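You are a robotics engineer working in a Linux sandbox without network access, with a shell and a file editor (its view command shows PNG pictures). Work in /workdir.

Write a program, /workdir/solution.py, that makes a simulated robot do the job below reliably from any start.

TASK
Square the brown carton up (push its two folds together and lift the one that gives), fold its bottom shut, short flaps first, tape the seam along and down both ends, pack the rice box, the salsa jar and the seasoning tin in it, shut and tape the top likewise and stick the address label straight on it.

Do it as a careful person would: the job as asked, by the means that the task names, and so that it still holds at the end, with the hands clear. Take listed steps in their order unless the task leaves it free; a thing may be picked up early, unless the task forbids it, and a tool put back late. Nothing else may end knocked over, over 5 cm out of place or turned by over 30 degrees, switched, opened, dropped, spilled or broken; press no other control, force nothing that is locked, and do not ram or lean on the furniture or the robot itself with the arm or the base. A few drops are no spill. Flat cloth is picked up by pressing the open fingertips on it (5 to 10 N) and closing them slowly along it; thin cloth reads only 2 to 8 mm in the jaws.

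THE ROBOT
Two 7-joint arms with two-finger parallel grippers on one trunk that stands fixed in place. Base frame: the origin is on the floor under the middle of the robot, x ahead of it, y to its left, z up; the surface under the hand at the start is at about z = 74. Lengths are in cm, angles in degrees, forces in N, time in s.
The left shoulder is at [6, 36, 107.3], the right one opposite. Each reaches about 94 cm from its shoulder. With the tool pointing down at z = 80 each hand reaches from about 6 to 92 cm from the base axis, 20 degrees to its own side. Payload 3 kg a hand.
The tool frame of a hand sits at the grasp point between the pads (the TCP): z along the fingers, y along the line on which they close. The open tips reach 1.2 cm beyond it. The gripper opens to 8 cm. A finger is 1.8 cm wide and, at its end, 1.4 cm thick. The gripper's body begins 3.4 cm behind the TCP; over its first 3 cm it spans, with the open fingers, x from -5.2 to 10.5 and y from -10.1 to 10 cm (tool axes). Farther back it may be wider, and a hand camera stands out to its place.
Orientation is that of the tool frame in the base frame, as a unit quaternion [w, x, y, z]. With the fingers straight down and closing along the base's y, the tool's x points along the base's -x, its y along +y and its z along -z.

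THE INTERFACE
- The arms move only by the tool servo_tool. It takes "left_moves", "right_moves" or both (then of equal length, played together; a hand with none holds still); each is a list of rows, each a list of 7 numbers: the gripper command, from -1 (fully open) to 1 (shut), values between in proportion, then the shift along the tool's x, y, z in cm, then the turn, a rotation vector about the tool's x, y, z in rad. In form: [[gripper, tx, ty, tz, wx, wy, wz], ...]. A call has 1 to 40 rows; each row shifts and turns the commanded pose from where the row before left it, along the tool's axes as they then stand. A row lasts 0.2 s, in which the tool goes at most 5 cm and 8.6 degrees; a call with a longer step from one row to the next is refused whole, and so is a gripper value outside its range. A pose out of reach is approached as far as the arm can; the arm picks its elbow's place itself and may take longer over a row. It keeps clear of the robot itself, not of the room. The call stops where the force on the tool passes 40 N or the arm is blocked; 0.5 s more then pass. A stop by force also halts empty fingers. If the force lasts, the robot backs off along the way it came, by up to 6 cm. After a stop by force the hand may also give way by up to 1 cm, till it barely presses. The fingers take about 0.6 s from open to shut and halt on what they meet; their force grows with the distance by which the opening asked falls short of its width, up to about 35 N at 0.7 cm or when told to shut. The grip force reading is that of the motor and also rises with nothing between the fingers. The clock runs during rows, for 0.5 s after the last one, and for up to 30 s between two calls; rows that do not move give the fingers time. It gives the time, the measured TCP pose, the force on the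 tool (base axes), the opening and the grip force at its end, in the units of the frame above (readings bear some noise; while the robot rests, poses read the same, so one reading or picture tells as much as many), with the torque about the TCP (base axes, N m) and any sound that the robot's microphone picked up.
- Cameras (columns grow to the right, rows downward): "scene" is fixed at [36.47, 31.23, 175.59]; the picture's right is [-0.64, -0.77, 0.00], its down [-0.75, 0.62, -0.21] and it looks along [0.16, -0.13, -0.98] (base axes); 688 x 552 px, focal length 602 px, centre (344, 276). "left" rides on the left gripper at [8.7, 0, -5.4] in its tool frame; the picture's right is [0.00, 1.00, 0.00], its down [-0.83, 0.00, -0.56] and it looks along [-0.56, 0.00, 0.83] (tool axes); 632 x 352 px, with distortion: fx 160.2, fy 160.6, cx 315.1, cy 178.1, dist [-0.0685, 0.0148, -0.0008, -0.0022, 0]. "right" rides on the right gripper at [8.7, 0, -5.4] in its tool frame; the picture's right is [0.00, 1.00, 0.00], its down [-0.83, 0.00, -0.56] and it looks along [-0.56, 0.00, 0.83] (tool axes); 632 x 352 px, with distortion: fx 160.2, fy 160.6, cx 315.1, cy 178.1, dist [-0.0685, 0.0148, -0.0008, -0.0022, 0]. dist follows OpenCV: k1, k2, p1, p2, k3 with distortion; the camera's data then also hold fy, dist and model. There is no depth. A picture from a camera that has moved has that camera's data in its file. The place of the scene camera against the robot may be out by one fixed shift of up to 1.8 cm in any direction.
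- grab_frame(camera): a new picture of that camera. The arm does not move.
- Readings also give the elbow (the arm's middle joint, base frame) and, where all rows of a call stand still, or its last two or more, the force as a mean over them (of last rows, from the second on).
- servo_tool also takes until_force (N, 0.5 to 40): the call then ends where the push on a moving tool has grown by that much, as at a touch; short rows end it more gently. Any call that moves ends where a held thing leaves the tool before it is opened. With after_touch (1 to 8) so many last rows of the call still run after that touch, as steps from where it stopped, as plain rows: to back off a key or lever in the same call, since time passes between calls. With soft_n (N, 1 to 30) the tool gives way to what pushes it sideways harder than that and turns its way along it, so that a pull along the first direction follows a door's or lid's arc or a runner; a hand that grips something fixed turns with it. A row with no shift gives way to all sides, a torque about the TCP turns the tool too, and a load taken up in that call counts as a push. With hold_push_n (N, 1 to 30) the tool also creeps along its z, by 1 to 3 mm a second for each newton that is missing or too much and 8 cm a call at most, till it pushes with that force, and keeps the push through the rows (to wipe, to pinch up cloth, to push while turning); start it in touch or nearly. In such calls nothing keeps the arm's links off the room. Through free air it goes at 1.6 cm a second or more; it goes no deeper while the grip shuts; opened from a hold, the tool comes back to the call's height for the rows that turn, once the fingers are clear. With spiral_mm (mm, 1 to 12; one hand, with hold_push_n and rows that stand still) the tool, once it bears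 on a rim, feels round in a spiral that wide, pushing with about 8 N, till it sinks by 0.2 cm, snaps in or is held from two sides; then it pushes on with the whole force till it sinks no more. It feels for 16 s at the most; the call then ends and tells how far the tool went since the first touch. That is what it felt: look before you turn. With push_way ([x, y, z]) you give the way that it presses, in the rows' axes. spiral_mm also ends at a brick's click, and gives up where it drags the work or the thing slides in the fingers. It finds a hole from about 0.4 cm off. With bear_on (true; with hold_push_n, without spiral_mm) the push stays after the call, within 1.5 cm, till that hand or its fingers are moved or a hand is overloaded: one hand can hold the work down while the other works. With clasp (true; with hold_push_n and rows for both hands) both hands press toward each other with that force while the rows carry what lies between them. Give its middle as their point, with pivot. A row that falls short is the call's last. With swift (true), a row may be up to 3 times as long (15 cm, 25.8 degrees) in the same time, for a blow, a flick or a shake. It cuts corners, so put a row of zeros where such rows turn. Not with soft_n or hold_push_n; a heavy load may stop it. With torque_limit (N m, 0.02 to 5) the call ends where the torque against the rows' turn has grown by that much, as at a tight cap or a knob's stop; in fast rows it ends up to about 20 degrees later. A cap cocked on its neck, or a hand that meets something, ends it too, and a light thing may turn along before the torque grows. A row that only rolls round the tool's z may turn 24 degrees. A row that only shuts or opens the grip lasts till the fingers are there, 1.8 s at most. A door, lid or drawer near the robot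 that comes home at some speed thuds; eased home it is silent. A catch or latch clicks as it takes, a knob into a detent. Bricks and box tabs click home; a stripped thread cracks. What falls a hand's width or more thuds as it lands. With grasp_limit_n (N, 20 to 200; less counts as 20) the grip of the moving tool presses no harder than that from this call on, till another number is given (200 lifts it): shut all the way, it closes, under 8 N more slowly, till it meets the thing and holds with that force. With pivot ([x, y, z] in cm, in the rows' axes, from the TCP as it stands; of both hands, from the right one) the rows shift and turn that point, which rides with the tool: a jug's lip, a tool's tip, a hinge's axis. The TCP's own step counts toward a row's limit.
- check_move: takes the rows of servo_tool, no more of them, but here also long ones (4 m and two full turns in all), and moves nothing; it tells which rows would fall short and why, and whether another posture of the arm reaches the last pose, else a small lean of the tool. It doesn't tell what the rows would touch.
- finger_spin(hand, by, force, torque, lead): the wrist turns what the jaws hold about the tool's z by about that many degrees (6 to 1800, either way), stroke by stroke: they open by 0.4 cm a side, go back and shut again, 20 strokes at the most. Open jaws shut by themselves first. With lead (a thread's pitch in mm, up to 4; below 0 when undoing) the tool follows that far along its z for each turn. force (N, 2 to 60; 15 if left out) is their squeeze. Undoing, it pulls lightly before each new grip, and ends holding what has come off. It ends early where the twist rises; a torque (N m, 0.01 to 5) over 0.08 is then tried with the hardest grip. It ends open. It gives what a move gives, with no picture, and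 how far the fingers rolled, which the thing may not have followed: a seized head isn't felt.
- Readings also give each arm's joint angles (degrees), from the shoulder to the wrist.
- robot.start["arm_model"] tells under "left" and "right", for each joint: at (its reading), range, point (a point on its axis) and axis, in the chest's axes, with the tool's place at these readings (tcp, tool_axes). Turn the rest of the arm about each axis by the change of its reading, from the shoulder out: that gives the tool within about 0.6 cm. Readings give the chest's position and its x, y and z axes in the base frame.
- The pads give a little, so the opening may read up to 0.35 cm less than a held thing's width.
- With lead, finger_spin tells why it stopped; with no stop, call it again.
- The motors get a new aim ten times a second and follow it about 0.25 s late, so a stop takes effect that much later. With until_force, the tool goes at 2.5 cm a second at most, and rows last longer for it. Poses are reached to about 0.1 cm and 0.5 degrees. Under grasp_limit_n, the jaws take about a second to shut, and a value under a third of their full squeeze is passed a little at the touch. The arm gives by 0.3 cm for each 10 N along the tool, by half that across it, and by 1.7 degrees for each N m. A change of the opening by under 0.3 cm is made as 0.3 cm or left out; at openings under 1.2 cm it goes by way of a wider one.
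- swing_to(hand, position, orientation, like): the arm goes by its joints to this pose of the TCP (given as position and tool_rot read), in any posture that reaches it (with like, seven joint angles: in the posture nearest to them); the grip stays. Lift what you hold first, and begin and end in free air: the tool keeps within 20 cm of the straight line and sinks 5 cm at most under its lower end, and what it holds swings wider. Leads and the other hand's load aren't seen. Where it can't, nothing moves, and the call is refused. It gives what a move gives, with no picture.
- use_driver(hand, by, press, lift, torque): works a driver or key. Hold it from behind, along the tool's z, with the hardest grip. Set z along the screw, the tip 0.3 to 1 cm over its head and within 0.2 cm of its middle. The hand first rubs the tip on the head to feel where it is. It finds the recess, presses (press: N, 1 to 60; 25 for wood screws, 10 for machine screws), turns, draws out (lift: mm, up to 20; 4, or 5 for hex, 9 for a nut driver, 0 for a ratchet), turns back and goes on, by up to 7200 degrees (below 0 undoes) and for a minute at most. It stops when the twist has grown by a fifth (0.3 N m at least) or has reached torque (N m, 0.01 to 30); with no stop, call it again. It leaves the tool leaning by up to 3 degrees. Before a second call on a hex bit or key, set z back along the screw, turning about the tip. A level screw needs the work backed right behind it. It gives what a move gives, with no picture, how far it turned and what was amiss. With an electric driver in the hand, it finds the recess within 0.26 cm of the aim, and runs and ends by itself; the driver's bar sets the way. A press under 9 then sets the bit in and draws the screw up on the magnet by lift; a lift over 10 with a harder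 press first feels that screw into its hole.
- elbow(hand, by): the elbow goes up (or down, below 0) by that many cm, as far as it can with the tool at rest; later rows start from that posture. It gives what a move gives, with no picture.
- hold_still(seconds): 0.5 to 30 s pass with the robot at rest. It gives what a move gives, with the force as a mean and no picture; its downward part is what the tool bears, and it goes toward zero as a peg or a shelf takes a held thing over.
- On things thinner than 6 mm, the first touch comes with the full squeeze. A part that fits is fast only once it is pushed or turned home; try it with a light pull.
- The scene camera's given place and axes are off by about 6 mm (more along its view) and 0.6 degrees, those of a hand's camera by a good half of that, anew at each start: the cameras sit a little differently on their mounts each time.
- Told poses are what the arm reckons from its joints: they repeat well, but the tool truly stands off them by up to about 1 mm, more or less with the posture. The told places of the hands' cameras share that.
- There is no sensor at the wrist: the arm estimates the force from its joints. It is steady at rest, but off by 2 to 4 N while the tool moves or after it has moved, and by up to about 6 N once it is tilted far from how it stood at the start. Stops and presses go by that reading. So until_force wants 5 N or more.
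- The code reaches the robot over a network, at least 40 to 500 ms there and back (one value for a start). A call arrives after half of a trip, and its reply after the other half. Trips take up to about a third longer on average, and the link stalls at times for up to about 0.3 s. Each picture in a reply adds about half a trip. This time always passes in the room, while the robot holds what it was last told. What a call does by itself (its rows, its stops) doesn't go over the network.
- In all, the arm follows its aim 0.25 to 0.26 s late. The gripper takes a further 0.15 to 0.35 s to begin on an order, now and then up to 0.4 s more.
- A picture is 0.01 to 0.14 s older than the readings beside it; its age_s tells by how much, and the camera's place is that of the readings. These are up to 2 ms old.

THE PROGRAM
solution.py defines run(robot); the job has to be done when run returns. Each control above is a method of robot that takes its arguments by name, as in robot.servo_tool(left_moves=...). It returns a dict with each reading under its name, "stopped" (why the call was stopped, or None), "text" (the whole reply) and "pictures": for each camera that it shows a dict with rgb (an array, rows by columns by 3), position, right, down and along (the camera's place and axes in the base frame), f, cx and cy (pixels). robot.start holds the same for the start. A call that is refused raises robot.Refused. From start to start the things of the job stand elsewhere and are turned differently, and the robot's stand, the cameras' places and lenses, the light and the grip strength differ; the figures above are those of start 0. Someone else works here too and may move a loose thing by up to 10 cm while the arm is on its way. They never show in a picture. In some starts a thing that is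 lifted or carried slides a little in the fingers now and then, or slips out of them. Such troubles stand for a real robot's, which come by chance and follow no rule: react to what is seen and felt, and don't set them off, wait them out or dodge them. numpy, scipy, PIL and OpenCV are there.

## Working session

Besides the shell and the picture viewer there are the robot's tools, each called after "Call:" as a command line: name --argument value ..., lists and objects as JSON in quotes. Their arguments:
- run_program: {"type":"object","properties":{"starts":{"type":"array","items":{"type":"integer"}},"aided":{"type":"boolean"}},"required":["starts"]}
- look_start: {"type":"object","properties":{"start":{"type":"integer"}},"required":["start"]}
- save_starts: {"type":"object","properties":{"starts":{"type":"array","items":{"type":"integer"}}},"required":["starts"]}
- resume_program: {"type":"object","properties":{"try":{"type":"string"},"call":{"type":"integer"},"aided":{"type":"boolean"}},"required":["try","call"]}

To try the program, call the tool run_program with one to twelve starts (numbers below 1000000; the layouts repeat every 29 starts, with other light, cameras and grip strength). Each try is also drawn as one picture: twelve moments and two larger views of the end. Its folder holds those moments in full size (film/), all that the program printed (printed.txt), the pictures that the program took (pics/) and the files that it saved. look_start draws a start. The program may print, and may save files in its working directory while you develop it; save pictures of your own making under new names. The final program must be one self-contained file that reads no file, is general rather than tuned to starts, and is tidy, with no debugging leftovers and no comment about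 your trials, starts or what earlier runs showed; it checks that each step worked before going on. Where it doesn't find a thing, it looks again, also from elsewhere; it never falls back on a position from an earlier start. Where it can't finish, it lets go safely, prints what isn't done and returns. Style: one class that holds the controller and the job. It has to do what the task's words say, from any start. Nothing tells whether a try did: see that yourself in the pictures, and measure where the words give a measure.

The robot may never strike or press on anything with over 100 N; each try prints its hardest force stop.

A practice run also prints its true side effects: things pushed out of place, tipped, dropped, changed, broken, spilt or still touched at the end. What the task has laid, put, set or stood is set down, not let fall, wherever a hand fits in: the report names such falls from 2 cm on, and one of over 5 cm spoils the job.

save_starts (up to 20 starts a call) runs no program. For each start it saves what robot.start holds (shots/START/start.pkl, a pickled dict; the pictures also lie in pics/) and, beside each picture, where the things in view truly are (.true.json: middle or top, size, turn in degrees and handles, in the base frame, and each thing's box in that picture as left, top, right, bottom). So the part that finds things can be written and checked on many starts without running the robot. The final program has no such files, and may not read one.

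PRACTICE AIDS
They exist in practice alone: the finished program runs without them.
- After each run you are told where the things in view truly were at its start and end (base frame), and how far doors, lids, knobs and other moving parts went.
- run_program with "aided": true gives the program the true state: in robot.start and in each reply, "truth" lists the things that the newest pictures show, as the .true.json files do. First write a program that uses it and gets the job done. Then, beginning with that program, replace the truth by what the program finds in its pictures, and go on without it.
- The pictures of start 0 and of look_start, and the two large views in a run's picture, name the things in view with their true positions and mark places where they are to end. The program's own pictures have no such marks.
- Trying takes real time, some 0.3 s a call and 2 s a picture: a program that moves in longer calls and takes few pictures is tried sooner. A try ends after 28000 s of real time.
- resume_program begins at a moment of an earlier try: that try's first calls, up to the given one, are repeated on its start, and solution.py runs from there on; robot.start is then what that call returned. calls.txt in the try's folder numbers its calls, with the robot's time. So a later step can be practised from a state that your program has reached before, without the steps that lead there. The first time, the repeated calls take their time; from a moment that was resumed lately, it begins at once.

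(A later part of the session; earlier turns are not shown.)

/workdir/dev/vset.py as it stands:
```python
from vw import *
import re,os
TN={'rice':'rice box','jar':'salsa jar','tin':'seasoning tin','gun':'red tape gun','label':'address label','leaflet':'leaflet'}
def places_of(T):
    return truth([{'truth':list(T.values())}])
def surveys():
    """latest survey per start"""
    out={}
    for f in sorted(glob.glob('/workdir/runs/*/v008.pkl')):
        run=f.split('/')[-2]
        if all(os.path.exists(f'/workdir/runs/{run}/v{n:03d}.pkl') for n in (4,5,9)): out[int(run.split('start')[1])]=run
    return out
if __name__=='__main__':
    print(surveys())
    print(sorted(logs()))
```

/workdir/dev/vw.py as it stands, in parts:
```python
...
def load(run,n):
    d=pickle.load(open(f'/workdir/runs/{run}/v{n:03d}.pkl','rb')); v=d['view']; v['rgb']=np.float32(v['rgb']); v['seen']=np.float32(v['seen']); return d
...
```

```bash
cd /workdir; cat src/b_ways.py; cat src/a_models.py
```

```text
# The hands' ways in the carton's frame: x runs along the seam, away from the robot, and z up from the table.
# A script is a list of moves; each is the length of its steps and a list of (left, right) poses, in which
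# None holds a hand still.

def touching(point, orientation, part=(0, 0, TIP)):
    """The pose in which a part of the tool, given in its own axes, is at a point."""
    return shift(*point) @ orientation @ shift(*np.negative(part))


def opposite(pose):
    return pose, turn(Z, 180) @ pose


def only(hand, poses):
    return [(pose, None) if hand == "left" else (None, pose) for pose in poses]


def raised(pair, height):
    return [shift(z=height) @ pose for pose in pair]


def either_way(script):
    """A script, and its image in a mirror along the seam, in which the hands exchange their parts."""
    mirror = np.diag([1.0, -1.0, 1.0, 1.0])
    return script, [(step, [[None if pose is None else mirror @ pose @ mirror for pose in pair[::-1]] for pair in pairs])
                    for step, pairs in script]


def ways_of(script, pose=shift(z=TABLE)):
    return {hand: [pose @ each for each in itertools.accumulate(way, lambda a, b: a if b is None else b)]
            for hand, way in zip(HANDS, zip(*(pair for _, pairs in script for pair in pairs)))}


Task = collections.namedtuple("Task", "script wrists balls without")
Held = collections.namedtuple("Held", "hand name place grasp width")


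def task_of(script, without=(), load=()):
    """A script with its wrists' places, the room that it takes, and the things that are then out of its way."""
    ways = stretch(ways_of(script, np.eye(4)), 2, 10)
    wrists = {hand: way[:, :3, 3] - 27 * way[:, :3, 2] for hand, way in ways.items()}
    balls = np.r_[hand_balls(ways["left"]).reshape(-1, 4), hand_balls(ways["right"], OPEN, load).reshape(-1, 4)]
    return Task(script, wrists, balls[np.unique(np.round(balls), axis=0, return_index=True)[1]], without)


def carrying_task(kind, state, start, *how):
    """The task of carrying the carton by a script of some kind; lying flat, it may nudge things."""
    task = task_of(kind(start, *how))
    carried = np.array(ways_of(task.script[2:-2], np.eye(4))["left"])
    body = lattice(*bounds(state)) - (0, 0, 0, 1.5 * (state == "flat"))
    room = placed(carried @ np.linalg.inv(carried[0]) @ frame(start, 0), body)
    return task._replace(balls=np.r_[task.balls, room.reshape(-1, 4)])


def stages(place, tasks, carrying):
    """Each task with the pose of its frame."""
    yield from ((frame(place), task) for task in tasks)
    if carrying:
        yield shift(z=TABLE), carrying()


def sliding(start, end, bearing, offset, delay):
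    """Clasp the flat carton by two edges, the left hand at a bearing, and slide it; it turns after a share of the way."""
    half, lean, squeeze, cameras = (19.5, 15, 0.55, (-X, X)) if bearing == 90 else (13.1, 0, 0.3, (-X * cos(bearing),) * 2)

    def ends(share, gap, height):
        shares = np.clip(np.array([share, share, share - delay]) / (1 - delay), 0, 1)
        return [frame(start + shares * (end - start), height) @ turn(Z, bearing)
                @ touching((side * (half + gap + lean / 100), offset, 0.15), turn(Y, -side * lean) @ pointing(-Z, camera),
                           (-0.9 * side * camera[0], 0, TIP)) for side, camera in zip((1, -1), cameras)]

    return [(3, [ends(0, 1, 12), ends(0, 1, 2)]), (1, [ends(0, 1, 0)]), (0.4, [ends(0, -squeeze, 0)]),
            (1.5, [ends(share, -squeeze, 0) for share in np.linspace(0, 1, 21)]),
            (0.6, [ends(1, 1, 0)]), (3, [ends(1, 1, 12)])]


def squaring(lean):
    """Push the folds together and lift the right one; bend the walls past square, so that they spring back to it."""
    def folds(opened, push=0.0, tipped=None, right_tilt=None):
        if tipped is None:
            tipped = np.interp(opened, (10, 30, 50, 90, 130, 160), (0, 6, 20, 37, 55, 68))
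        lifted = opened - tipped
        left_tilt = 45 if right_tilt else np.interp(lifted, (10, 24, 30, 80), (-lean, 0, 0, 45))
        corner = np.array([0, 8 if right_tilt else np.interp(opened, (50, 125), (-3.5, 8)), 0.35])
        right_tilt = right_tilt or np.interp(lifted, (3, 12), (-lean, 0)) + np.interp(tipped, (20, 70), (0, 45))
        out = np.interp(opened, (2, 60), (0, 0.3)) - push
        return (touching(corner + (0, 23 * cos(tipped) + out, 23 * sin(tipped)), turn(X, -left_tilt) @ pointing(-Z, Y),
                         (-0.9, 0, np.interp(tipped, (0, 10), (1.0, 0.4)))),
                touching(corner + (0, -16 * cos(lifted) - out, 16 * sin(lifted)),
                         turn(X, right_tilt) @ pointing(-Z, -Y), (-0.9, 0, 0.45)))

    opening = [folds(angle, np.interp(angle, (6, 12, 20, 30, 50), (1.05, 0.7, 0.4, 0.25, 0)))
               for angle in (4, 6, 9, 12, 16, *range(20, 131, 5), 133)]
    back = [folds(angle, 0, np.interp(angle, (95, 133), (60, 56.3)), 45) for angle in range(125, 99, -5)]
    back += [folds(angle, 0, tipped, tilt)
             for angle, tipped, tilt in ((97, 65, 42), (95, 72, 38), (93, 80, 35), (92, 86, 34))]
    left, right = back[-1]
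    return [(3, [raised(folds(2, -1), 12), raised(folds(2, -1), 2)]), (1, [folds(2, -1)]), (0.5, [folds(2, 1.05)]),
            (1, opening[:12]), (1, opening[12:]), (1, opening[-1:] * 38), (1, back), (0.5, [(shift(y=6) @ left, shift(y=-2) @ right)]),
            (3, [(shift(0, 9, 3) @ left, shift(0, -3, 14) @ right)])]


SQUARED = np.array([0, 3.0, -2])       # the place of the squared carton in the frame of the flat one


def turning(start, end, quarter, lift=1.5):
    """Clasp the long walls and roll the carton on by a quarter turn: 1 upturns it, 2 and 3 set it upright."""
    (along, up), hands_roll, squeeze = {1: ((-6, -2), -90, 0.5), 2: ((5.5, -1.5), -20, 0.5),
                                        3: ((5.5, WALL / 2 + 3), -90, 1.1)}[quarter]
    rise = 1.3 if quarter == 1 else 0       # rising as they close, the hands let a leaning carton square itself
    corners = box(both_ways(LONG + 0.2), (0,), (-13.1 if quarter == 1 else -WALL / 2 - 0.25, 13.1))

    def clasp(share, gap, height=0):
        roll = turn(Y, 90 * (quarter + share))
        body = frame(start + share * (end - start), height - apply(roll, corners)[:, 2].min())
        return [body @ shift(*apply(roll, [(along, side * (WIDE + SKIN + gap + TIP), up)])[0])
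                @ turn(Y, hands_roll + 90 * share) @ pointing(-side * Y, Z) for side in (1, -1)]

    return [(3, [clasp(0, 5, 8), clasp(0, 4)]), (1, [clasp(0, 1.8, -rise)]), (0.3, [clasp(0, -squeeze)]),
            (1, [clasp(0, -squeeze, lift)]), (2, [clasp(share, -squeeze, lift) for share in np.linspace(0, 1, 13)]),
            (0.7, [clasp(1, -squeeze)]), (1, [clasp(1, 1), clasp(1, 3.5)]), (3, [clasp(1, 5, 8)])]


def shoving(start, end, hinge):
    """Clasp the long walls of the standing carton, and slide it."""
    def walls(share, gap, height=0):
        return [frame(start + share * (end - start), height) @ pose for pose in opposite(
            touching((0, WIDE + SKIN + gap, hinge - 2.5), turn(X, -75) @ pointing(-Z, -Y), (0.9, 0, TIP)))]

    return [(3, [walls(0, 5, 14), walls(0, 4)]), (1, [walls(0, 1.8)]), (0.3, [walls(0, -0.5)]),
            (1, [walls(share, -0.5) for share in np.linspace(0, 1, 7)]), (1, [walls(1, 3.5)]), (3, [walls(1, 5, 14)])]


def short_flaps(hinge, inward, up, aside=0, yaw=0):
    """The inner fingers at the short flaps, so far inward of their hinges and above them."""
    far, near = (touching((LONG - inward, aside, hinge - 0.35 + up),
                          turn(Y, lean) @ turn(Z, yaw) @ turn(X, -10) @ pointing(-Z, Y), (0, -5.4, TIP))
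                 for lean in (np.interp(inward, (-1, 3), (-18, 0)), 0))
    return far, turn(Z, 180) @ near


def long_flaps(hinge, inward, up, lean=20):
    return opposite(touching((0, WIDE - inward, hinge + up), turn(X, -lean) @ pointing(-Z, Y), (-0.9, 0, TIP)))


def round_the_corners(hinge):
    return opposite(shift(11, 13, hinge + 11) @ turn(X, -15) @ pointing(-Z, Y))


def folding_bottom():
    """Fold the short flaps far in, so that they spring back level, and then the long ones."""
    def short(*points):
        return [short_flaps(UPTURNED, *point, yaw=-10) for point in points]

    def long(*points):
        return [long_flaps(UPTURNED, *point, 25) for point in points]

    return [(3, short((-2, 11), (-1.5, 7))), (1.5, short((0, 7), (1.2, 6.6), (2.6, 5.2), (3.6, 3), (3.8, 0))),
            (1.5, short((3.8, -2), (3.3, -3.4), (2.6, -3.5))), (2.5, short((3.6, -3.2), (3.8, 0), (3, 4), (0, 10))),
            (3, [round_the_corners(UPTURNED), *long((-4, 11), (-1.5, 4.6))]),
            (0.8, long(*((radius * sin(angle), radius * cos(angle)) for radius, angle in np.linspace((4.6, 0), (5, 88), 9)))),
            (3, long((4, 4), (-1, 9), (-8, 12)))]


def spreading():
    """Bend the top flaps outward, to make room for the hands."""
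    return [(3, [short_flaps(UPRIGHT, 2.8, up) for up in (12, 6.2)]),
            (1.5, [short_flaps(UPRIGHT, 1.4 - 6.3 * sin(a), 6.3 * cos(a) + 0.2 * sin(a)) for a in np.linspace(0, 85, 7)]),
            (2.5, [short_flaps(UPRIGHT, -2, 6), short_flaps(UPRIGHT, -1, 12)]),
            (3, [round_the_corners(UPRIGHT), long_flaps(UPRIGHT, 3.6, 12), long_flaps(UPRIGHT, 3.6, 6)]),
            (1.5, [long_flaps(UPRIGHT, 1.9 - 6 * sin(a), 6 * cos(a) + 0.6) for a in np.linspace(0, 45, 5)]),
            (3, [long_flaps(UPRIGHT, 2, 8), long_flaps(UPRIGHT, 0, 14)])]


def folding_top():
    """Fold the short flaps; the left hand holds both down while the right hand shuts its long flap on them."""
    def short(*points):
        return [(short_flaps(UPRIGHT, inward + 9.4, *rest)[0], short_flaps(UPRIGHT, inward, *rest)[1])
                for inward, *rest in points]

    def long(hand, *points):
        return only(hand, [long_flaps(UPRIGHT, *point)[HANDS.index(hand)] for point in points])

    def one(hand, *points):
        return only(hand, [pair[HANDS.index(hand)] for pair in short(*points)])

    arc = (-2.5, 6.6), (0, 7), (1.2, 6.6), (2.6, 5.7), (3.4, 4.5), (4, 2.5), (4.2, 0.3)
    return [(3, short((-7.5, 11), (-7, 4.8))),
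            (1.5, short((-5, 5), (-2.5, 6.3), (0, 6.8, 0.5), (1.2, 6.6, 1.5), (2.6, 5.7, 2.7), (4, 4, 3.5),
                        (5, 2.4, 4.5), (5.2, 0.6, 4.5))),
            (1.5, one("right", (5.2, -0.2, 4.5)) + one("left", (7.65, 0.6, 4.5), (7.65, 0.1, 4.5))),
            (3, one("right", (4, 3, 4.5), (2, 11, 4.5)) + only("right", round_the_corners(UPRIGHT)[1:])
             + long("right", (-5.5, 11), (-4.3, 6.3))),
            (1.5, long("right", *arc)),
            (3, one("left", (7.65, 11, 4.5)) + long("left", (-5.5, 11), (-4.3, 6.3))), (1.5, long("left", *arc)),
            (3, [long_flaps(UPRIGHT, *point) for point in ((4, 4), (-1, 9), (-8, 14))])]


# The hand on the gun's handle, in the gun's frame. It leans so that the camera keeps the gun from drooping.
GUN_GRIP = shift(-4, -1.7, 2.6) @ turn(Y, -15) @ pointing(-Z, -X)
ROLLER = shift(14.2, -5.15, 3.35)
GUN_BALLS = placed(np.linalg.inv(GUN_GRIP), np.array(
    [(x, -1.7, 2.9, 1.6) for x in (-14, -11, -8)]
    + [(x, y, z, radius) for z in (1.2, 4.6) for x, y, radius in (
        (14.2, -5.15, 1.2), (12, -2.5, 1.2), (10, 0, 1.2), *((3.6 + 4.1 * cos(a), 0.9 + 4.1 * sin(a), 1.2) for a in range(0, 360, 45)))]))


def rolling(hinge, along, up, tilt):
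    """The right hand, with the gun's roller at a point and its handle raised by the tilt."""
    return shift(along, 0, hinge + up) @ turn(Y, tilt) @ turn(X, 90) @ np.linalg.inv(ROLLER) @ GUN_GRIP


def pressing(hinge, along, up, tilt):
    """The left hand, with one finger on each long flap."""
    return touching((along, 0, hinge + up), turn(Y, -tilt) @ pointing(-Z, -X), (0.9 * np.sign(tilt), 0, TIP))


def taping(hinge):
    """Roll the tape up the far wall, along the seam and down the near wall, and draw the gun off to cut it.

    Each part but the first begins where the roller is felt to bear on a face.
    """
    def gun(*points):
        return only("right", [rolling(hinge, *point) for point in points])

    def holder(*points):
        return only("left", [pressing(hinge, *point) for point in points])

    steadying = touching((7, 4.5, hinge), turn(X, -30) @ pointing(-Z, -X), (0, 5.4, TIP))
    aside = only("left", [shift(y=6) @ pressing(hinge, -9, 5, 20), shift(-8, 16, 8) @ steadying])
    return ([(3, [(shift(y=6) @ pressing(hinge, -8, 12, 40), shift(y=-8) @ rolling(hinge, 10, 11, 62)),
                  (pressing(hinge, -8, 9, 40), rolling(hinge, 15, 8, 72))] + holder((-8, 7, 40))),
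             (1.5, holder((-8, 1, 40))), (0.4, holder((-8, -0.35, 40))), (3, gun((15, -4, 79), (13.8, -4, 82)))],
            [(0.7, gun((12.4, -4, 82), (12.1, -3.6, 82), (11.7, -0.6, 82))),
             (0.5, gun((12.9, 0.6, 82), (12.6, 1.6, 82), (11.6, 2, 82), (10.3, 2, 82)))],
            [(1, gun((10.3, 1, 82), (-2, 1, 90))), (3, holder((-8, 3, 40)) + aside),
             (1, gun((-3.5, 1, 75), (-5, 0.95, 60), (-6, 0.8, 45), (-7, 0.7, 36))),
             (3, only("left", [shift(0, 10, 10) @ steadying, shift(0, 2, 8) @ steadying, shift(z=1.5) @ steadying])),
             (0.3, only("left", [shift(z=-0.6) @ steadying])), (1, gun((-11.3, 0.7, 36))),
             (0.5, gun((-12.6, 1.1, 33), (-13.8, 0.5, 28), (-13.8, -1.2, 17)))],
            [(0.7, gun((-12.4, -1.2, 17), (-12.4, -0.6, 17), (-12.1, -4.6, 17))),
             (1, gun((-14.5, -4.6, 36), (-18, -5.5, 54), (-23.5, -6, 70))),
             (3, [(shift(0, 8, 14) @ steadying, rolling(hinge, -23.5, 4, 70)),
                  (shift(0, 12, 14) @ steadying, shift(y=-8) @ rolling(hinge, -4, 13, 62))])])


FLOOR = 0.65        # the height of the carton's floor
SLOTS = {"rice": (4.6, 2.7), "jar": (-4.7, -3.2), "tin": (-4.7, 3.2)}       # where the TCP lets each go


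def grasps(name, leans=(0,)):
    """The ways to hold a thing from above: (cost, the hand's pose in the thing's frame, the width held)."""
    if name == "gun":
        return [(0, GUN_GRIP, 2.2)]
    length, width, height = np.ptp(bounds(name), axis=0)
    options = {"rice": [(off / 3, yaw, off, width) for yaw in (0, 180) for off in (1.2, 2.4)],
               "tin": [(0, yaw, 0, width) for yaw in (0, 180)] + [(1.5, yaw, 0, length) for yaw in (90, 270)],
               "jar": [(0, yaw, 0, width) for yaw in range(0, 360, 30)]}
    options = options.get(name, [(0, yaw, 1.8 if length > 8 else -0.6, width) for yaw in (0, 180)])
    height -= 2.2 if name == "jar lying" else 0.6
    return [(cost + abs(lean) / 10, turn(Z, yaw) @ shift(off, 0, height) @ turn(Y, lean) @ pointing(-Z, -X), held)
            for cost, yaw, off, held in options for lean in leans]


def stowing(name, grasp, width):
    """The hand's pose when a thing, leaning inward, touches the carton's floor, or the hand fits no deeper."""
    x, y = SLOTS[name]
    out = np.sign(x)
    return (shift(x - out * width / 2, y, FLOOR) @ turn(Y, -8 * out) @ shift(out * width / 2, 0, max(grasp[2, 3], 6.3))
            @ pointing(-Z, -np.sign(y) * Y))


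def peeling(tilt, side):
    """The hand's way in the label's frame: up to its overhang, round that, up with it as it shuts, and away."""
    def hand(back, down=0):
        return shift(-2, 0, 7.5) @ turn(Y, tilt) @ shift(-3 - back, 0, -down) @ pointing(X, side * Y)

    return [hand(5, 1.05), hand(0, 1.05),
            *(shift(x, 0, z) @ hand(0) for x, z in ((0, 0), (0.3, 2), (1.3, 4), (2.7, 6.3), (4.5, 9), (4.5, 13)))]


LABEL_PLACE = shift(0, 4.0, UPRIGHT + SKIN)     # the middle of the left top flap


def laying(side):
    """The hand's way that sets the label's far end down, lowers the rest, and draws the finger out."""
    points = [(5.7 - chord * cos(angle), chord * sin(angle))
              for angle, chord in ((53, 10.8), (52, 10.6), (40, 10.5), (25, 10.2), (15.5, 9.8))]
    points = [np.add(points[0], (0, 3)), *points, *np.add(points[-1], ((0, 0.4), (-3.4, 0.6), (-4.4, 5)))]
    return [LABEL_PLACE @ shift(x, 0, z) @ turn(Y, 45) @ pointing(X, side * Y) for x, z in points]


def box(xs, ys, zs):
    return np.array(list(itertools.product(xs, ys, zs)), float)


def drum(x, y, radius, zs):
    return np.array([(x + radius * cos(a), y + radius * sin(a), z) for a in range(0, 360, 15) for z in zs])


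def both_ways(half):
    return -half, half


def bounds(name):
    points = np.concatenate([points for _, points in MODELS[name]])
    return points.min(0), points.max(0)


def lattice(low, high):
    """Small balls that fill a box."""
    points = box(*(np.linspace(a, b, 2 + int((b - a) / 3)) for a, b in zip(low, high)))
    return np.c_[points, np.zeros(len(points))]


def blocks_of(things):
    """The obstacles that some things are, given as {model: place}."""
    blocks = []
    for name, place in things.items():
        if name == "leaflet":
            blocks += [block(frame(place) @ LEAFLET, (0, -21.5, -20), (25, 21.5, 31))]
        elif name == "jar":
            blocks += [block(frame(place) @ turn(Z, a), (-2.7, -1.5, -5), (2.7, 1.5, 7)) for a in (0, 60, 120)]
        else:
            blocks += [block(frame(place), points.min(0) - 5 * Z * (points[:, 2].min() < 2), points.max(0))
                       for _, points in MODELS[name]]
    return blocks


def carton(hinge, short, long):
    """The standing carton, with its upper flaps folded in by these angles."""
    parts = [box(both_ways(LONG + SKIN), both_ways(WIDE + SKIN), (0, hinge + SKIN))]
    for side in (1, -1):
        parts.append(np.concatenate([box((side * (LONG - out * sin(short)),), both_ways(WIDE - 0.3),
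                                         (hinge - 0.35 + out * cos(short),)) for out in (0, FLAP)]))
        parts.append(np.concatenate([box(both_ways(LONG - 0.2), (side * (WIDE - out * sin(long)),),
                                         (hinge + out * cos(long),)) for out in (0, FLAP)]))
    return [("card", part) for part in parts]


LONG, WIDE = 11.65, 8.2             # from the carton's middle to the hinges of its short and long flaps
WALL, FLAP = 10.1, 8.05             # the height of its walls and of its flaps
UPTURNED, UPRIGHT = 18.2, 10.4      # the height of the upper hinges, upside down and the right way up
SKIN = 0.15                         # its outer faces lie this far outside the hinges
PAD_EDGE = [(0.76, 5.0, 0.95), (0.76, 5.0, -0.44), (-0.98, 5.0, -0.44)]     # of the open finger at +y
RIM = 0.8
LEAFLET = shift(-9.6) @ turn(Y, 34)     # the leaflet leans back from its lower edge
SHEET = apply(LEAFLET, box((0,), both_ways(21), (0, 30)))

# Hue (or None), saturation and brightness of each colour, where the table's grey has brightness 1.
COLOURS = {"brown": ((15, 38), (0.24, 0.9), (0.2, 9)), "card": ((15, 46), (0.2, 1.1), (-0.1, 9)),
           "yellow": ((35, 55), (0.45, 2), (0.3, 9)), "cream": ((24, 55), (0.15, 0.6), (1.3, 9)),
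           "gold": ((33, 58), (0.28, 2), (0.3, 9)), "red": ((-18, 14), (0.36, 2), (0.2, 9)),
           "orange": ((16, 36), (0.45, 2), (0.3, 9)), "green": ((85, 175), (0.22, 2), (-1, 9)),
           "white": (None, (-1, 0.25), (1.25, 9)), "silver": (None, (-1, 0.28), (1.15, 999)),
           "pale": (None, (-1, 0.35), (0.4, 9)),
           "slate": ((170, 280), (0.05, 0.6), (-1, 0.75)), "dark": (None, (-1, 0.45), (-1, 0.5))}

# A model is a list of convex parts, each in front of those before it, with the colours that it may show.
MODELS = {
    "flat": [("brown", box(both_ways(13.1), both_ways(19.5), (0.3, 0.9)))],
    "tall": [("card", box(both_ways(13.1), both_ways(WIDE + SKIN), (0, 2 * (LONG + SKIN))))],
    "tube": carton(UPTURNED, 0, 0), "bottom folded": carton(UPTURNED, 90, 46),
    "bottom taped": carton(UPTURNED, 90, 90),
    "on its side": [("card", box((-13.1, 5.3), both_ways(WIDE + SKIN), (0, 2 * (LONG + SKIN))))],
    "open": carton(UPRIGHT, 0, 0), "spread": carton(UPRIGHT, -41, -19),
    "top folded": carton(UPRIGHT, 60, 46), "top taped": carton(UPRIGHT, 90, 90),
    "rice": [("yellow cream", box(both_ways(5.25), both_ways(2.0), (0, 7.2)))],
    "jar": [("red pale", drum(0, 0, 2.7, (0, 5.8))), ("gold pale", drum(0, 0, 2.6, (6.0, 7.0)))],
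    "tin": [("green pale", box(both_ways(2.8), both_ways(1.7), (0, 7.0))),
            ("silver", box(both_ways(2.8), both_ways(1.7), (7.0, 7.4)))],
    "rice lying": [("yellow cream white", box(both_ways(5.25), both_ways(3.6), (0, 4)))],
    "jar lying": [(colours, drum(2.7, 0, 2.7, xs)[:, ::-1]) for colours, xs in (
        ("red", (-3.5, 2.3)), ("white cream red pale", (-2.6, 0.9)), ("gold pale", (2.5, 3.5)))],
    "tin lying": [("green", box((-3.7, 3.3), both_ways(2.8), (0, 3.4))),
                  ("white green pale", box((-0.8, 3.1), both_ways(2.4), (3.4,)))],
    "tin on edge": [("green white pale", box(both_ways(3.7), both_ways(1.7), (0, 5.6))),
                    ("green", box(both_ways(3.3), both_ways(1.7), (5.6,)))],
    "gun": [("red", box((-15.2, -2.4), (-2.8, -0.6), (1.3, 4.5))),
            ("orange dark", np.r_[drum(14.2, -5.15, 1.1, (0.9, 5.3)), box((6.0,), (2.0,), (0.9, 5.3))]),
            ("orange", drum(3.6, 0.9, 5.3, (0.9, 5.4))), ("red", drum(3.6, 0.9, 3.8, (5.5,)))],
    "label": [("slate dark", box((-3.3, 8.5), both_ways(6.0), (0, 7.4))),
              ("white", box(both_ways(5.7), both_ways(3.8), (7.5,)))],
    "stuck label": [("white", box(both_ways(5.7), both_ways(3.8), (UPRIGHT + SKIN,)))],
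    "leaflet": [(colour, apply(LEAFLET, box((0,), ys, zs))) for colour, ys, zs in (
        ("white", both_ways(21), (0, 10)), ("brown", (-4.4, 4.4), (2.3, 7.8)), ("brown", (-18.5, -9), (1.2, 8.2)))],
}
GOODS = "rice", "jar", "tin"
THINGS = "leaflet", "gun", "label", *GOODS
SEEN, FAIRLY_SEEN, WELL_SEEN = 0.1, 0.25, 0.4       # the merits of fits, up to one that leaves no doubt
YAWS = {"jar": (0,), "flat": range(0, 180, 15), "rice": range(0, 180, 20), "tin": range(0, 180, 30),
        "leaflet": range(-75, 76, 15)}
GLANCES = np.array([(0, 0), (-5, 22), (-5, -22), (10, 0)])      # where else to look from
```

```bash
cd /workdir; cat dev/go.sh; cat dev/lg; cat dev/t_survey.py; cat dev/vw.py; cat dev/vs.py; ls dev
```

```text
#!/bin/sh
# usage: go.sh "args of drive" [appendix]
cd /workdir; printf 'def run(robot):\n    drive(robot%s)\n' "${1:+,$1}" > /tmp/tail.py; python dev/build.py dev/x_dev.py ${2:-/tmp/tail.py}; python -c "import ast;ast.parse(open('solution.py').read())"
#!/bin/sh
# lg run_startN fromStep [toStep]
sed -n "/STEP $2 /,/STEP ${3:-99} /p" /workdir/runs/$1/log.txt | grep '^\[\|^ l \|Error' | grep -v '\^\^\|~~' | sed 's/  */ /g; s/\[ /[/g; s/ \]/]/g; s/np.float64//g; s/array//g' | cut -c1-${W:-190}
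from vset import *
import time
from multiprocessing import Pool
cv2.setNumThreads(1)
PER={'flat':180,'rice':180,'tin':180,'jar':1e-6}
S=surveys()
def job(s):
    run=S[s]; d=load(run,9); P={**{('flat' if k=='carton' else k):v for k,v in load(run,13 if os.path.exists(f'/workdir/runs/{run}/v013.pkl') else 9)['places'].items()},**places_of(d['T'])}; o={}
    places={'flat':P['flat']}; V=[balanced(v,places,beside(places["flat"])) for v in pair(run,5)+pair(run,9)]
    e1=table_of(V[2:],places)[:1]; e2=table_of(V[2:],{k:v for k,v in P.items() if k in MODELS}); o['edge']=[np.degrees(np.arctan2(*e1[0,1::-1]))%360,np.degrees(np.arctan2(*e2[0,1::-1]))%360,e1[0]@(*P['flat'][:2],1),*(e2@(*P['flat'][:2],1))[:4]]
    V=V[:2]+[balanced(v,places,e1) for v in V[2:]]
    for k in (sys.argv[1:] or THINGS):
        if k not in MODELS: continue
        t=time.time(); p,m=search(V,k,P['flat'],62,places,e1); t=time.time()-t
        mt=fit(V,k,[P[k]])[1] if k in P else 0
        if p is None: o[k]=[9,9,9,m,mt,t]; continue
        places[k]=p
        e=p-P[k] if k in P else p*0; e[2]=wrap(e[2],PER.get(k,360)); o[k]=[*e,m,mt,t]
    return o
R=dict(zip(S,Pool(2).map(job,S)))
print('edge',*[f"{s}:{np.round(r['edge']).astype(int).tolist()}" for s,r in sorted(R.items(),key=lambda x:(x[0]%29,x[0]))])
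for k in (sys.argv[1:] or THINGS):
    if k not in MODELS: continue
    A=np.array([r[k] for r in R.values()]); bad=[(s,np.round(r[k][:5],2).tolist()) for s,r in R.items() if (np.hypot(*r[k][:2])>.9 or abs(r[k][2])>6) and k!='leaflet']
    print(f'{k:8} mad',np.median(np.abs(A[:,:3]),0),'merit',np.sort(A[:,3])[:6],np.median(A[:,3]).round(2),'t %.1f'%A[:,5].max(),bad)
import sys,glob,pickle; sys.path.insert(0,'/workdir/dev')
from see import *
def load(run,n):
    d=pickle.load(open(f'/workdir/runs/{run}/v{n:03d}.pkl','rb')); v=d['view']; v['rgb']=np.float32(v['rgb']); v['seen']=np.float32(v['seen']); return d
def pair(run,n): return [load(run,k)['view'] for k in (n-1,n)]
def raw(v,gain=120): return np.uint8(np.clip(v['rgb'][:,:,::-1]*gain,0,255))
from vw import *
# vs.py run:call[:name] ... -> /tmp/o.png, with the believed outline of the named thing
ims=[]
for a in sys.argv[1:]:
    run,n,*name=a.split(':'); d=load(run,int(n)); v=d['view']; im=np.ascontiguousarray(raw(v,130))
    for nm in name:
        model=d['state'] if nm=='carton' else nm
        if nm in d['places']:
            for _,pts in MODELS[model]: cv2.polylines(im,[cv2.convexHull(np.int32(project(v,apply(frame(d['places'][nm]),pts))*16))],True,(255,0,255),1,shift=4)
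    cv2.putText(im,a,(3,13),0,0.45,(0,255,255),1); ims.append(im[:,40:590])
grid(ims,2)
__pycache__
base.py
build.py
data.py
diag.py
ed.py
ev.py
ex.py
f1.py
go.sh
iktest.py
kin.py
last.py
lay.py
lay2.py
lg
map.py
mkset.py
mont.py
off.py
plan.py
py
see.py
shots.py
t_enter.py
t_fit.py
t_label.py
t_lid.py
t_packed.py
t_plan.py
t_search.py
t_survey.py
t_table.py
t_tape.py
t_tape2.py
t_tape3.py
t_why.py
tl
vs.py
vset.py
vw.py
walls.py
x_dev.py
x_reach.py
x_survey.py
x_topple.py
```

```bash
cd /workdir; dev/lg 088_start70 0 | grep -v ' mv ' | head -70; ls runs/088_start70
```

```text
[0 t0] STEP 0 find the things
[21 t25] see flat [64. 22.9 96.1] 0.17 moved [-0.1 0. 0.] 
[37 t79] TROUBLE RuntimeError('not found: label, rice, tin') ['survey', 'seek']
 l [59.4 39.8 112] F[0.2 -0.1 0.7] q[2 2 -7 107 1 81 4.] | r [52 -8.1 112] F[-0.1 1.7 -0.7] q[26 2 4 107 3 80 21.] gap 27.1 9 10
[39 t97] NOT DONE
[40 t99] swing left [45. -11. -30. 120. -3. 79. 19.] off 3.0
[41 t101] swing right [64. -2. -41. 111. 2. 79. 20.] off 5.0
[61 t122] see flat [64.1 22.8 96.9] 0.16 moved [0. -0. 0.9] 
[77 t174] TROUBLE RuntimeError('not found: label, rice, tin') ['survey', 'seek']
 l [59.3 39.9 112] F[-0.5 -0.4 1.6] q[26 2 -32 107 2 81 3.] | r [52 -8.2 112] F[-0.9 0.5 -0.3] q[62 2 -33 107 5 80 19.] gap 26.9 9 10
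[79 t188] NOT DONE
[80 t191] swing left [76. -19. -57. 120. -12. 80. 27.] off 4.0
[81 t194] swing right [-10. -2. 32. 111. 4. 80. 19.] off 5.0
[101 t215] see flat [64.1 22.9 96.5] 0.17 moved [-0.1 0. 0.] [56.2, 22.8, 74.2] yaw 6.0 tilt 0 baW178 leW2
[114 t270] swing left [98. -39. -84. 105. -34. 91. 31.] off 2.0
[118 t272] TROUBLE RuntimeError('not found: label, rice, tin') ['survey', 'seek']
 l [59.3 39.9 112] F[-1 1.2 0.8] q[98 -39 -84 105 -34 91 31.] | r [52.1 -8.2 111.9] F[-0.6 0.7 -0.3] q[-4 3 34 107 2 80 21.] gap 28.5 15 27
[120 t288] NOT DONE
[121 t291] swing left [118. 26. -115. 119. 24. 84. -4.] off 3.0
[123 t295] swing right [-58. 47. 102. 108. -38. 92. 51.] off 3.0
[143 t317] see flat [64. 22.9 96.1] 0.17 moved [-0.2 0. 0.] [56.2, 22.8, 74.2] yaw 6.0 tilt 0 baW178 leW2
[159 t372] TROUBLE RuntimeError('not found: label, rice, tin') ['survey', 'seek']
 l [59.5 39.8 112] F[0 1.2 -0.7] q[74 30 -93 105 28 87 -17.] | r [52 -8.3 112] F[-0.6 0.9 -0.6] q[-45 48 100 104 -40 94 54.] gap 22.6 8 27
[161 t389] NOT DONE
[162 t391] swing left [118. 26. -115. 119. 24. 84. -4.] off 3.0
[163 t394] swing right [-87. 3. 111. 111. 1. 80. 21.] off 10.0
[177 t412] swing left [60. 3. -51. 107. 5. 81. 10.] off 2.0
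[178 t416] swing right [-103. -4. 120. 107. 7. 81. 13.] off 8.0
[186 t421] see flat [64. 22.9 97.] 0.16 moved [-0.2 0. 1.3] [56.2, 22.8, 74.2] yaw 6.0 tilt 0 baW178 leW2
[195 t457] swing right [-104. -4. 120. 107. 6. 81. 14.] off 8.0
[200 t479] swing left [-39. 3. 35. 107. -1. 81. 5.] off 14.0
[204 t481] TROUBLE RuntimeError('not found: label, rice, tin') ['survey', 'seek']
 l [59.3 39.9 112] F[-0.1 1.7 0.2] q[-39 3 35 107 -1 81 5.] | r [52.1 -8.2 112] F[0.5 1.2 0.2] q[-94 -4 122 107 7 81 18.] gap 27.0 9 10
[206 t497] NOT DONE
[208 t502] swing left [-89. 31. 113. 120. -23. 84. 37.] off 1.0
[209 t504] swing right [-73. -30. 81. 109. 31. 88. -2.] off 3.0
[217 t510] refused left [-122. 54. 125. 133. -36. 94. 36.] [-96. -3. 130. 107. 7. 80. 22.] 2 it found no way there; nothing moved
[217 t510] refused left [-122. 54. 125. 133. -36. 94. 36.] [-42. 43. 97. 105. -35. 90. 54.] 2 it found no way there; nothing moved
[218 t516] refused left [-93. 20. 111. 116. -4. 98. 30.] [-68. -36. 85. 105. 36. 91. 0.] 2 it found no way there; nothing moved
[218 t516] refused left [-93. 20. 111. 116. -4. 98. 30.] [-4. 3. 40. 107. 3. 80. 26.] 2 it found no way there; nothing moved
[218 t516] refused left [-93. 20. 111. 116. -4. 98. 30.] [6. 3. 30. 107. 3. 80. 25.] 2 it found no way there; nothing moved
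[218 t516] refused left [-93. 20. 111. 116. -4. 98. 30.] [-71. -49. 80. 103. 47. 99. -7.] 2 it found no way there; nothing moved
[219 t520] refused left [-60. 9. 82. 108. 2. 104. 26.] [67. 3. -33. 107. 6. 80. 23.] 2 it found no way there; nothing moved
[219 t520] refused left [-60. 9. 82. 108. 2. 104. 26.] [77. 3. -43. 107. 6. 80. 23.] 2 it found no way there; nothing moved
[219 t520] refused left [-60. 9. 82. 108. 2. 104. 26.] [-73. -56. 77. 103. 52. 104. -10.] 2 it found no way there; nothing moved
[219 t520] refused left [-60. 9. 82. 108. 2. 104. 26.] [-66. -21. 92. 106. 23. 84. 10.] 2 it found no way there; nothing moved
[219 t520] refused left [-60. 9. 82. 108. 2. 104. 26.] [88. 4. -54. 107. 7. 80. 22.] 2 it found no way there; nothing moved
[219 t520] refused left [-60. 9. 82. 108. 2. 104. 26.] [-96. -3. 130. 107. 7. 80. 22.] 2 it found no way there; nothing moved
[221 t527] swing left [-17. -47. 4. 148. 4. 79. -15.] off 0.0
[231 t542] swing left [-64. 50. 100. 104. -42. 96. 45.] off 3.0
[232 t545] swing right [-34. 4. 54. 107. 0. 80. 18.] off 1.0
[240 t550] see flat [64. 23. 96.1] 0.16 moved [-0.2 0. 0.] [56.2, 22.8, 74.2] yaw 6.0 tilt 0 baW178 leW2
[256 t603] TROUBLE RuntimeError('not found: label, rice, tin') ['survey', 'seek']
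 l [59.2 40.2 112] F[-0.6 1.4 -0.6] q[-79 50 101 104 -43 97 37.] | r [52 -8 112.] F[-0.8 0.9 0.9] q[-25 4 56 107 1 80 23.] gap 28.6 15 27
[258 t620] NOT DONE
[258 t620] END real 945
calls.txt
film
film.png
log.txt
pics
printed.txt
solution.py
state0.pkl
state99.pkl
v004.pkl
v005.pkl
v008.pkl
v009.pkl
v012.pkl
v013.pkl
v016.pkl
v017.pkl
v020.pkl
v021.pkl
v024.pkl
v025.pkl
v028.pkl
v029.pkl
v032.pkl
v033.pkl
v036.pkl
v037.pkl
v044.pkl
v045.pkl
v048.pkl
v049.pkl
v052.pkl
v053.pkl
v056.pkl
v057.pkl
v060.pkl
v061.pkl
v064.pkl
v065.pkl
v068.pkl
v069.pkl
v072.pkl
v073.pkl
v076.pkl
v077.pkl
v084.pkl
v085.pkl
v088.pkl
v089.pkl
v092.pkl
v093.pkl
v096.pkl
v097.pkl
v100.pkl
v101.pkl
v104.pkl
v105.pkl
v108.pkl
v109.pkl
v112.pkl
v113.pkl
v117.pkl
v118.pkl
v126.pkl
v127.pkl
v130.pkl
v131.pkl
v134.pkl
v135.pkl
v138.pkl
v139.pkl
v142.pkl
v143.pkl
v146.pkl
v147.pkl
v150.pkl
v151.pkl
v154.pkl
v155.pkl
v158.pkl
v159.pkl
v166.pkl
v167.pkl
v170.pkl
v171.pkl
v174.pkl
v175.pkl
v181.pkl
v182.pkl
v185.pkl
v186.pkl
v189.pkl
v190.pkl
v193.pkl
v194.pkl
v198.pkl
v199.pkl
v203.pkl
v204.pkl
v212.pkl
v213.pkl
v216.pkl
v217.pkl
v228.pkl
v229.pkl
v235.pkl
v236.pkl
v239.pkl
v240.pkl
v243.pkl
v244.pkl
v247.pkl
v248.pkl
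v251.pkl
v252.pkl
v255.pkl
v256.pkl
```

```bash
cd /workdir; dev/py dev/vs.py 088_start70:4:carton 088_start70:5:carton 088_start70:20:carton 088_start70:21:carton; ls -la /tmp/m.png /tmp/o.png; cat dev/x_dev.py | head -150
```

```text
-rw-r--r-- 1 agent agent 611260 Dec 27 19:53 /tmp/m.png
-rw-r--r-- 1 agent agent 557961 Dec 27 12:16 /tmp/o.png
import pickle,time,os,glob,traceback,sys,re
np.set_printoptions(precision=1, suppress=True, linewidth=170)
NAMES={'rice':'rice box','jar':'salsa jar','tin':'seasoning tin','gun':'red tape gun','label':'address label','leaflet':'leaflet'}
class Count:
    def __init__(s,r): s.r=r; s.n=0; s.start=r.start; s.Refused=r.Refused
    def __getattr__(s,k):
        f=getattr(s.r,k)
        def g(**kw):
            t=time.time()
            try: r=f(**kw)
            except s.Refused as e:
                if k!='swing_to': Dev.me.log('     REFUSED',k,str(e)[:200])
                raise
            s.n+=1
            if k=='check_move' and 'every row' not in r['text']: Dev.me.log('     check',f'{time.time()-t:.1f}s',r['text'][:230])
            return r
        return g
_fit,_shows=fit,shows_tape
_filling=filling
def filling(*a):
    r=_filling(*a); Dev.me.log('  filling',round(r)); return r
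def shows_tape(views,pose,line):
    r=_shows(views,pose,line); Dev.me.log('  tape?',np.array(line[0]),r); return r
def fit(views,name,*a):
    r=_fit(views,name,*a)
    if name=='stuck label':
        s=Dev.me; t=s.T.get('address label'); s.log('  stuck label',r[0],f'{r[1]:.2f}',t and (t['centre'],t['yaw'],t['tilt'],t['foot_top_z']),s.T.get('brown carton front top flap',{}).get('centre'))
    return r
class Dev(Packer):
    T={}; QUIET=False; nv=0; issues=[]; STRICT=False
    def log(s,*a): print(f"[{s.robot.n} t{s.reading['time']:.0f}]",*a,file=s.out); s.out.flush()
    def note(s,r):
        for t in r.get('truth') or []: s.T[t['name']]=t
        n=len(s.sounds); r=super().note(r); st=r.get('stopped') or ''
        if s.sounds[n:] or st and 'as much as' not in st: s.log('   >>',*s.sounds[n:],st[:110])
        return r
    def carton_truth(s):
        T=s.T
        if 'brown carton' not in T: return ''
        o=' '.join(f"{n.split()[2][:2]}{n.split()[3][0].upper()}{t['now']:.0f}" for n,t in sorted(T.items()) if 'now' in t and 'carton' in n and abs(t['now'])>0.5)
        t=T['brown carton']; return f"{t['centre']} yaw {t['yaw']} tilt {t.get('tilt')} {o}"
    def snap(s,h):
        v=super().snap(h); s.nv+=1
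        pickle.dump(dict(view=dict(v,rgb=np.float16(v['rgb']),seen=np.float16(v['seen'])),T=dict(s.T),places=dict(s.places),state=s.state,hand=h,pose=s.pose(h)),open(f'v{s.robot.n:03d}.pkl','wb'))
        return v
    def identify(s,views,name,*a):
        r=super().identify(views,name,*a); t=s.T.get(NAMES[name])
        s.log('  IDENT',name,r and (s.model(name),s.places[name]),r and [round(float(search(views,m,*a,s.others(name),s.table)[1]),2) for m in MODELS if m.startswith(name)],t and (t['centre'],t['yaw'],t.get('tilt')))
        return r
    def track(s,views,name,*k):
        old=s.places[name].copy(); r=super().track(views,name,*k); model=s.model(name); p=s.places[name]; t=s.T.get(NAMES.get(name))
        show=name=='carton' or len(views)==1 or np.linalg.norm((p-old)[:2])>0.8
        m=show and _fit(views,model or name,[p])[1]
        if name=='carton': s.log('  see',model,p,f'{m:.2f}','moved',p-old,s.carton_truth())
        elif show: s.log('  see',name,p,f'{m:.2f}','moved',p-old,'err',t and (p[:2]-t['centre'][:2]).round(2).tolist(),t and round(wrap(p[2]-t['yaw'],90),1))
        return r
    def inspect(s,*states):
        v=super().inspect(*states)
        if len(states)>1: s.log('  merits',*[f"{m}={_fit(v,m,[s.places['carton']])[1]:.2f}" for m in states])
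        return v
    def choose(s,*options):
        t=time.process_time(); c=super().choose(*options)
        s.log('  chose',[x.args[4:] if isinstance(x,partial) else x if not isinstance(x,np.ndarray) or x.ndim==1 else x[:3,[0,3]].T.ravel() for x in c if not isinstance(x,list)] if isinstance(c,tuple) else c,f'{time.process_time()-t:.0f}s'); return c
    def move(s,ways,*a,**k):
        moved=[h for h in ways if len(ways)==1 or not np.allclose(ways[h][-1],s.aim[h],atol=.01)]
        try: return super().move(ways,*a,**k)
        finally:
            if (k.get('rest') or k.get('until_force')) and not s.QUIET: s.log('     mv',*[f"{h[0]} {s.pose(h)[:3,3]} F{s.force(h)} w{s.width(h)}" for h in ways if h in moved])
    def feel(s,h,d,force,enough=bool):
        a=s.aim[h]; s.QUIET=True; f0=s.force(h); H=[]
        def e(): H.append(round(float((f0-s.force(h))@d),1)); return enough()
        try: super().feel(h,d,force,e)
        finally: s.QUIET=False; s.log('     felt',round((s.aim[h]-a)[:3,3]@d,1),H[-6:],round(float((f0-s.force(h))@d),1),'w',s.width(h))
    def swing(s,h,*a):
        try: super().swing(h,*a)
        except s.robot.Refused as e: s.log('     refused',h,s.joints(h).round(0),a[1].round(0),len(a),str(e)[:140]); raise
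        s.log('     swing',h,s.joints(h).round(0),'off',np.abs(s.joints(h)-a[1]).max().round(0))
    def holding(s):
        r=super().holding(); s.held and s.log('     holding',s.held[1],r,s.width(s.held[0]),'grip',s.reading[s.held[0]+'_finger_force']); return r
    def let_go(s):
        e=sys.exc_info()[1]; where=[f.name for f in traceback.extract_tb(e.__traceback__)][1:]
        s.log('TROUBLE',repr(e)[:150],where); status(s,'',s.out); s.issues.append(f'{s.step}@{s.robot.n}:{str(e)[:60]}'); super().let_go()
def start(robot,resume=None):
    robot=Count(robot); first=0
    s=Dev(robot) if not resume else Dev.__new__(Dev)
    if resume:
        folder,first=resume; folder=glob.glob(f'/workdir/runs/{folder}*')[0]
        d=pickle.load(open(f'{folder}/state{first}.pkl','rb')); s.__dict__.update(dict(peeler=None,label=None,held=None,fallen={},home=None,filled=0,shunned={h:[] for h in HANDS}),**d); s.robot=robot; robot.n=d['calls']; s.troubles=RuntimeError,robot.Refused
    s.out=open('log.txt','w'); s.note(robot.start); Dev.me=s
    return s,first
def save(s,i):
    d={k:v for k,v in s.__dict__.items() if k not in('robot','out','troubles')}; d['calls']=s.robot.n; d['held']=None; pickle.dump(d,open(f'state{i}.pkl','wb'))
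def drive(robot,resume=None,last=99,hook=None):
    s,first=start(robot,resume); t0=time.time(); hook and hook(s)
    for i,(name,step,worked) in enumerate(s.steps()):
        if i<first: continue
        save(s,i); s.step=i
        if i>last: break
        s.log('STEP',i,name)
        def check():
            try: r=worked()
            except s.troubles as e: s.log('CHECK ERROR',repr(e)[:150]); s.issues.append(f'{i}@{s.robot.n}:check {str(e)[:50]}'); raise
            if not r: s.log('NOT DONE'); s.issues.append(f'{i}@{s.robot.n}:notdone')
            return r
        try: trouble=s.attempt(step,check)
        except Exception as e: s.log(traceback.format_exc()[-900:]); trouble=repr(e)
        if trouble: save(s,99); print('FAILED',i,name,trouble[:150]); break
        if i==0: s.log(s.places,s.table.round(2).tolist())
    else: save(s,i+1); print('all done')
    if s.issues: print(*s.issues[:8],sep=' | ')
    s.log('END real',round(time.time()-t0)); return s
def attach(robot,folder,step,calls):
    s,_=start(robot,(folder,step)); s.robot.n=calls; s.out=sys.stdout
    s.aim={h:s.pose(h) for h in HANDS}; s.opening={h:round(s.width(h)*2)/2 for h in HANDS}; return s
def status(s,tag='',file=None):
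    o=[]
    for h in HANDS:
        o.append(f"{h[0]} {s.pose(h)[:3,3]} F{s.force(h)} q{s.joints(h).round(0)}")
    a,b=s.robot_balls('left')[4:,None],s.robot_balls('right')[None,4:]
    g=np.linalg.norm(a[...,:3]-b[...,:3],axis=-1)-a[...,3]-b[...,3]
    print(tag,re.sub(' +',' ',' | '.join(o)).replace('. ',' '),f'gap {g.min():.1f}',np.unravel_index(g.argmin(),g.shape)[0]+4,np.unravel_index(g.argmin(),g.shape)[1]+4,file=file)
def shot(s,cam,name,key='address'):
    from PIL import Image
    r=s.note(s.robot.grab_frame(camera=cam)); Image.fromarray(r['pictures'][cam]['rgb']).save(name+'.png')
    P=np.linalg.inv(frame(s.places['carton']))
    print(name,*[(apply(P,[x['centre']])[0].round(1).tolist(),round(wrap(x.get('yaw',0)-s.places['carton'][2],90),1),x.get('tilt'),x.get('foot_top_z')) for x in r.get('truth') or [] if key in x['name']])
```

View /tmp/m.png

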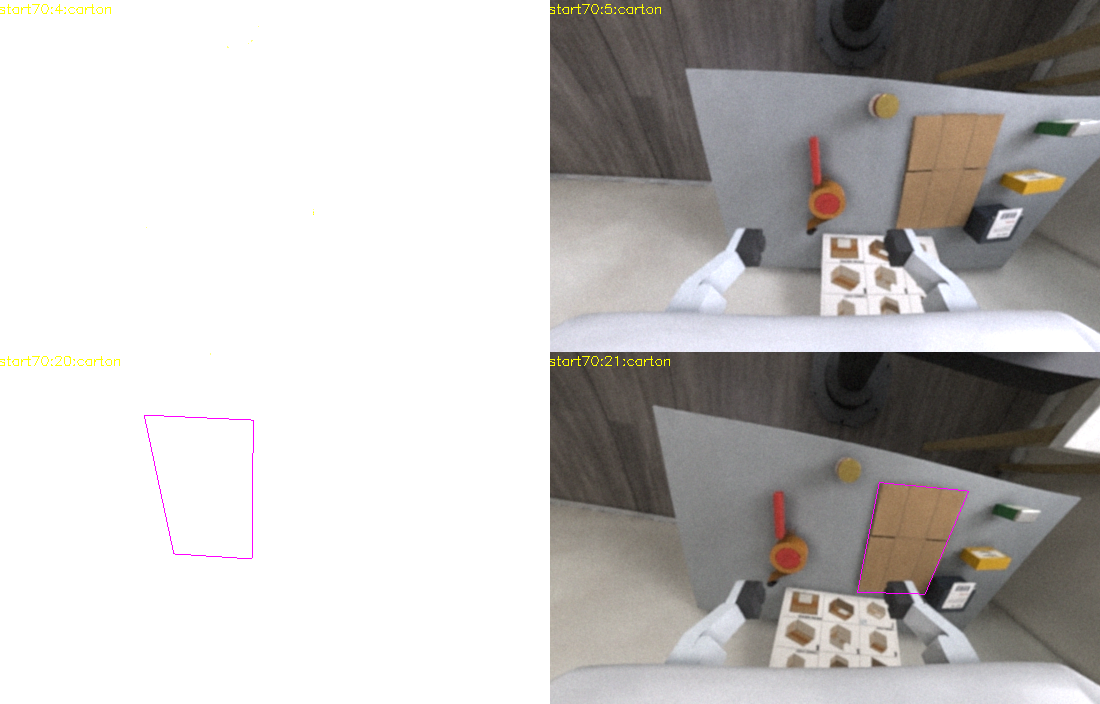

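```bash
cd /workdir; cat > /tmp/a.py <<'E'
from vw import *
import glob
v=load('088_start70',4)['view']; print(v['rgb'].max(), v['rgb'][100:200,200:400].reshape(-1,3).mean(0))
a=np.uint8(np.clip(v['rgb'][:,:,::-1],0,255)); b=np.uint8(np.clip(load('088_start70',20)['view']['rgb'][:,:,::-1],0,255))
cv2.imwrite('/tmp/m.png',np.vstack([a,b]))
E
dev/py /tmp/a.py; cat dev/py; ls runs/088_start70/pics | head; cat dev/vset.py
```

```text
255.0 [156.89  88.31  57.23]
#!/bin/sh
cd /workdir; OMP_NUM_THREADS=1 OPENBLAS_NUM_THREADS=1 PYTHONPATH=/workdir/dev:$PYTHONPATH exec timeout ${T:-550} python "$@"
000_left.json
000_left.png
000_right.json
000_right.png
000_scene.json
000_scene.png
005_left.json
005_left.png
006_right.json
006_right.png
from vw import *
import re,os
TN={'rice':'rice box','jar':'salsa jar','tin':'seasoning tin','gun':'red tape gun','label':'address label','leaflet':'leaflet'}
def places_of(T):
    return truth([{'truth':list(T.values())}])
def surveys():
    """latest survey per start"""
    out={}
    for f in sorted(glob.glob('/workdir/runs/*/v008.pkl')):
        run=f.split('/')[-2]
        if all(os.path.exists(f'/workdir/runs/{run}/v{n:03d}.pkl') for n in (4,5,9)): out[int(run.split('start')[1])]=run
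    return out
if __name__=='__main__':
    print(surveys())
    print(sorted(logs()))
```

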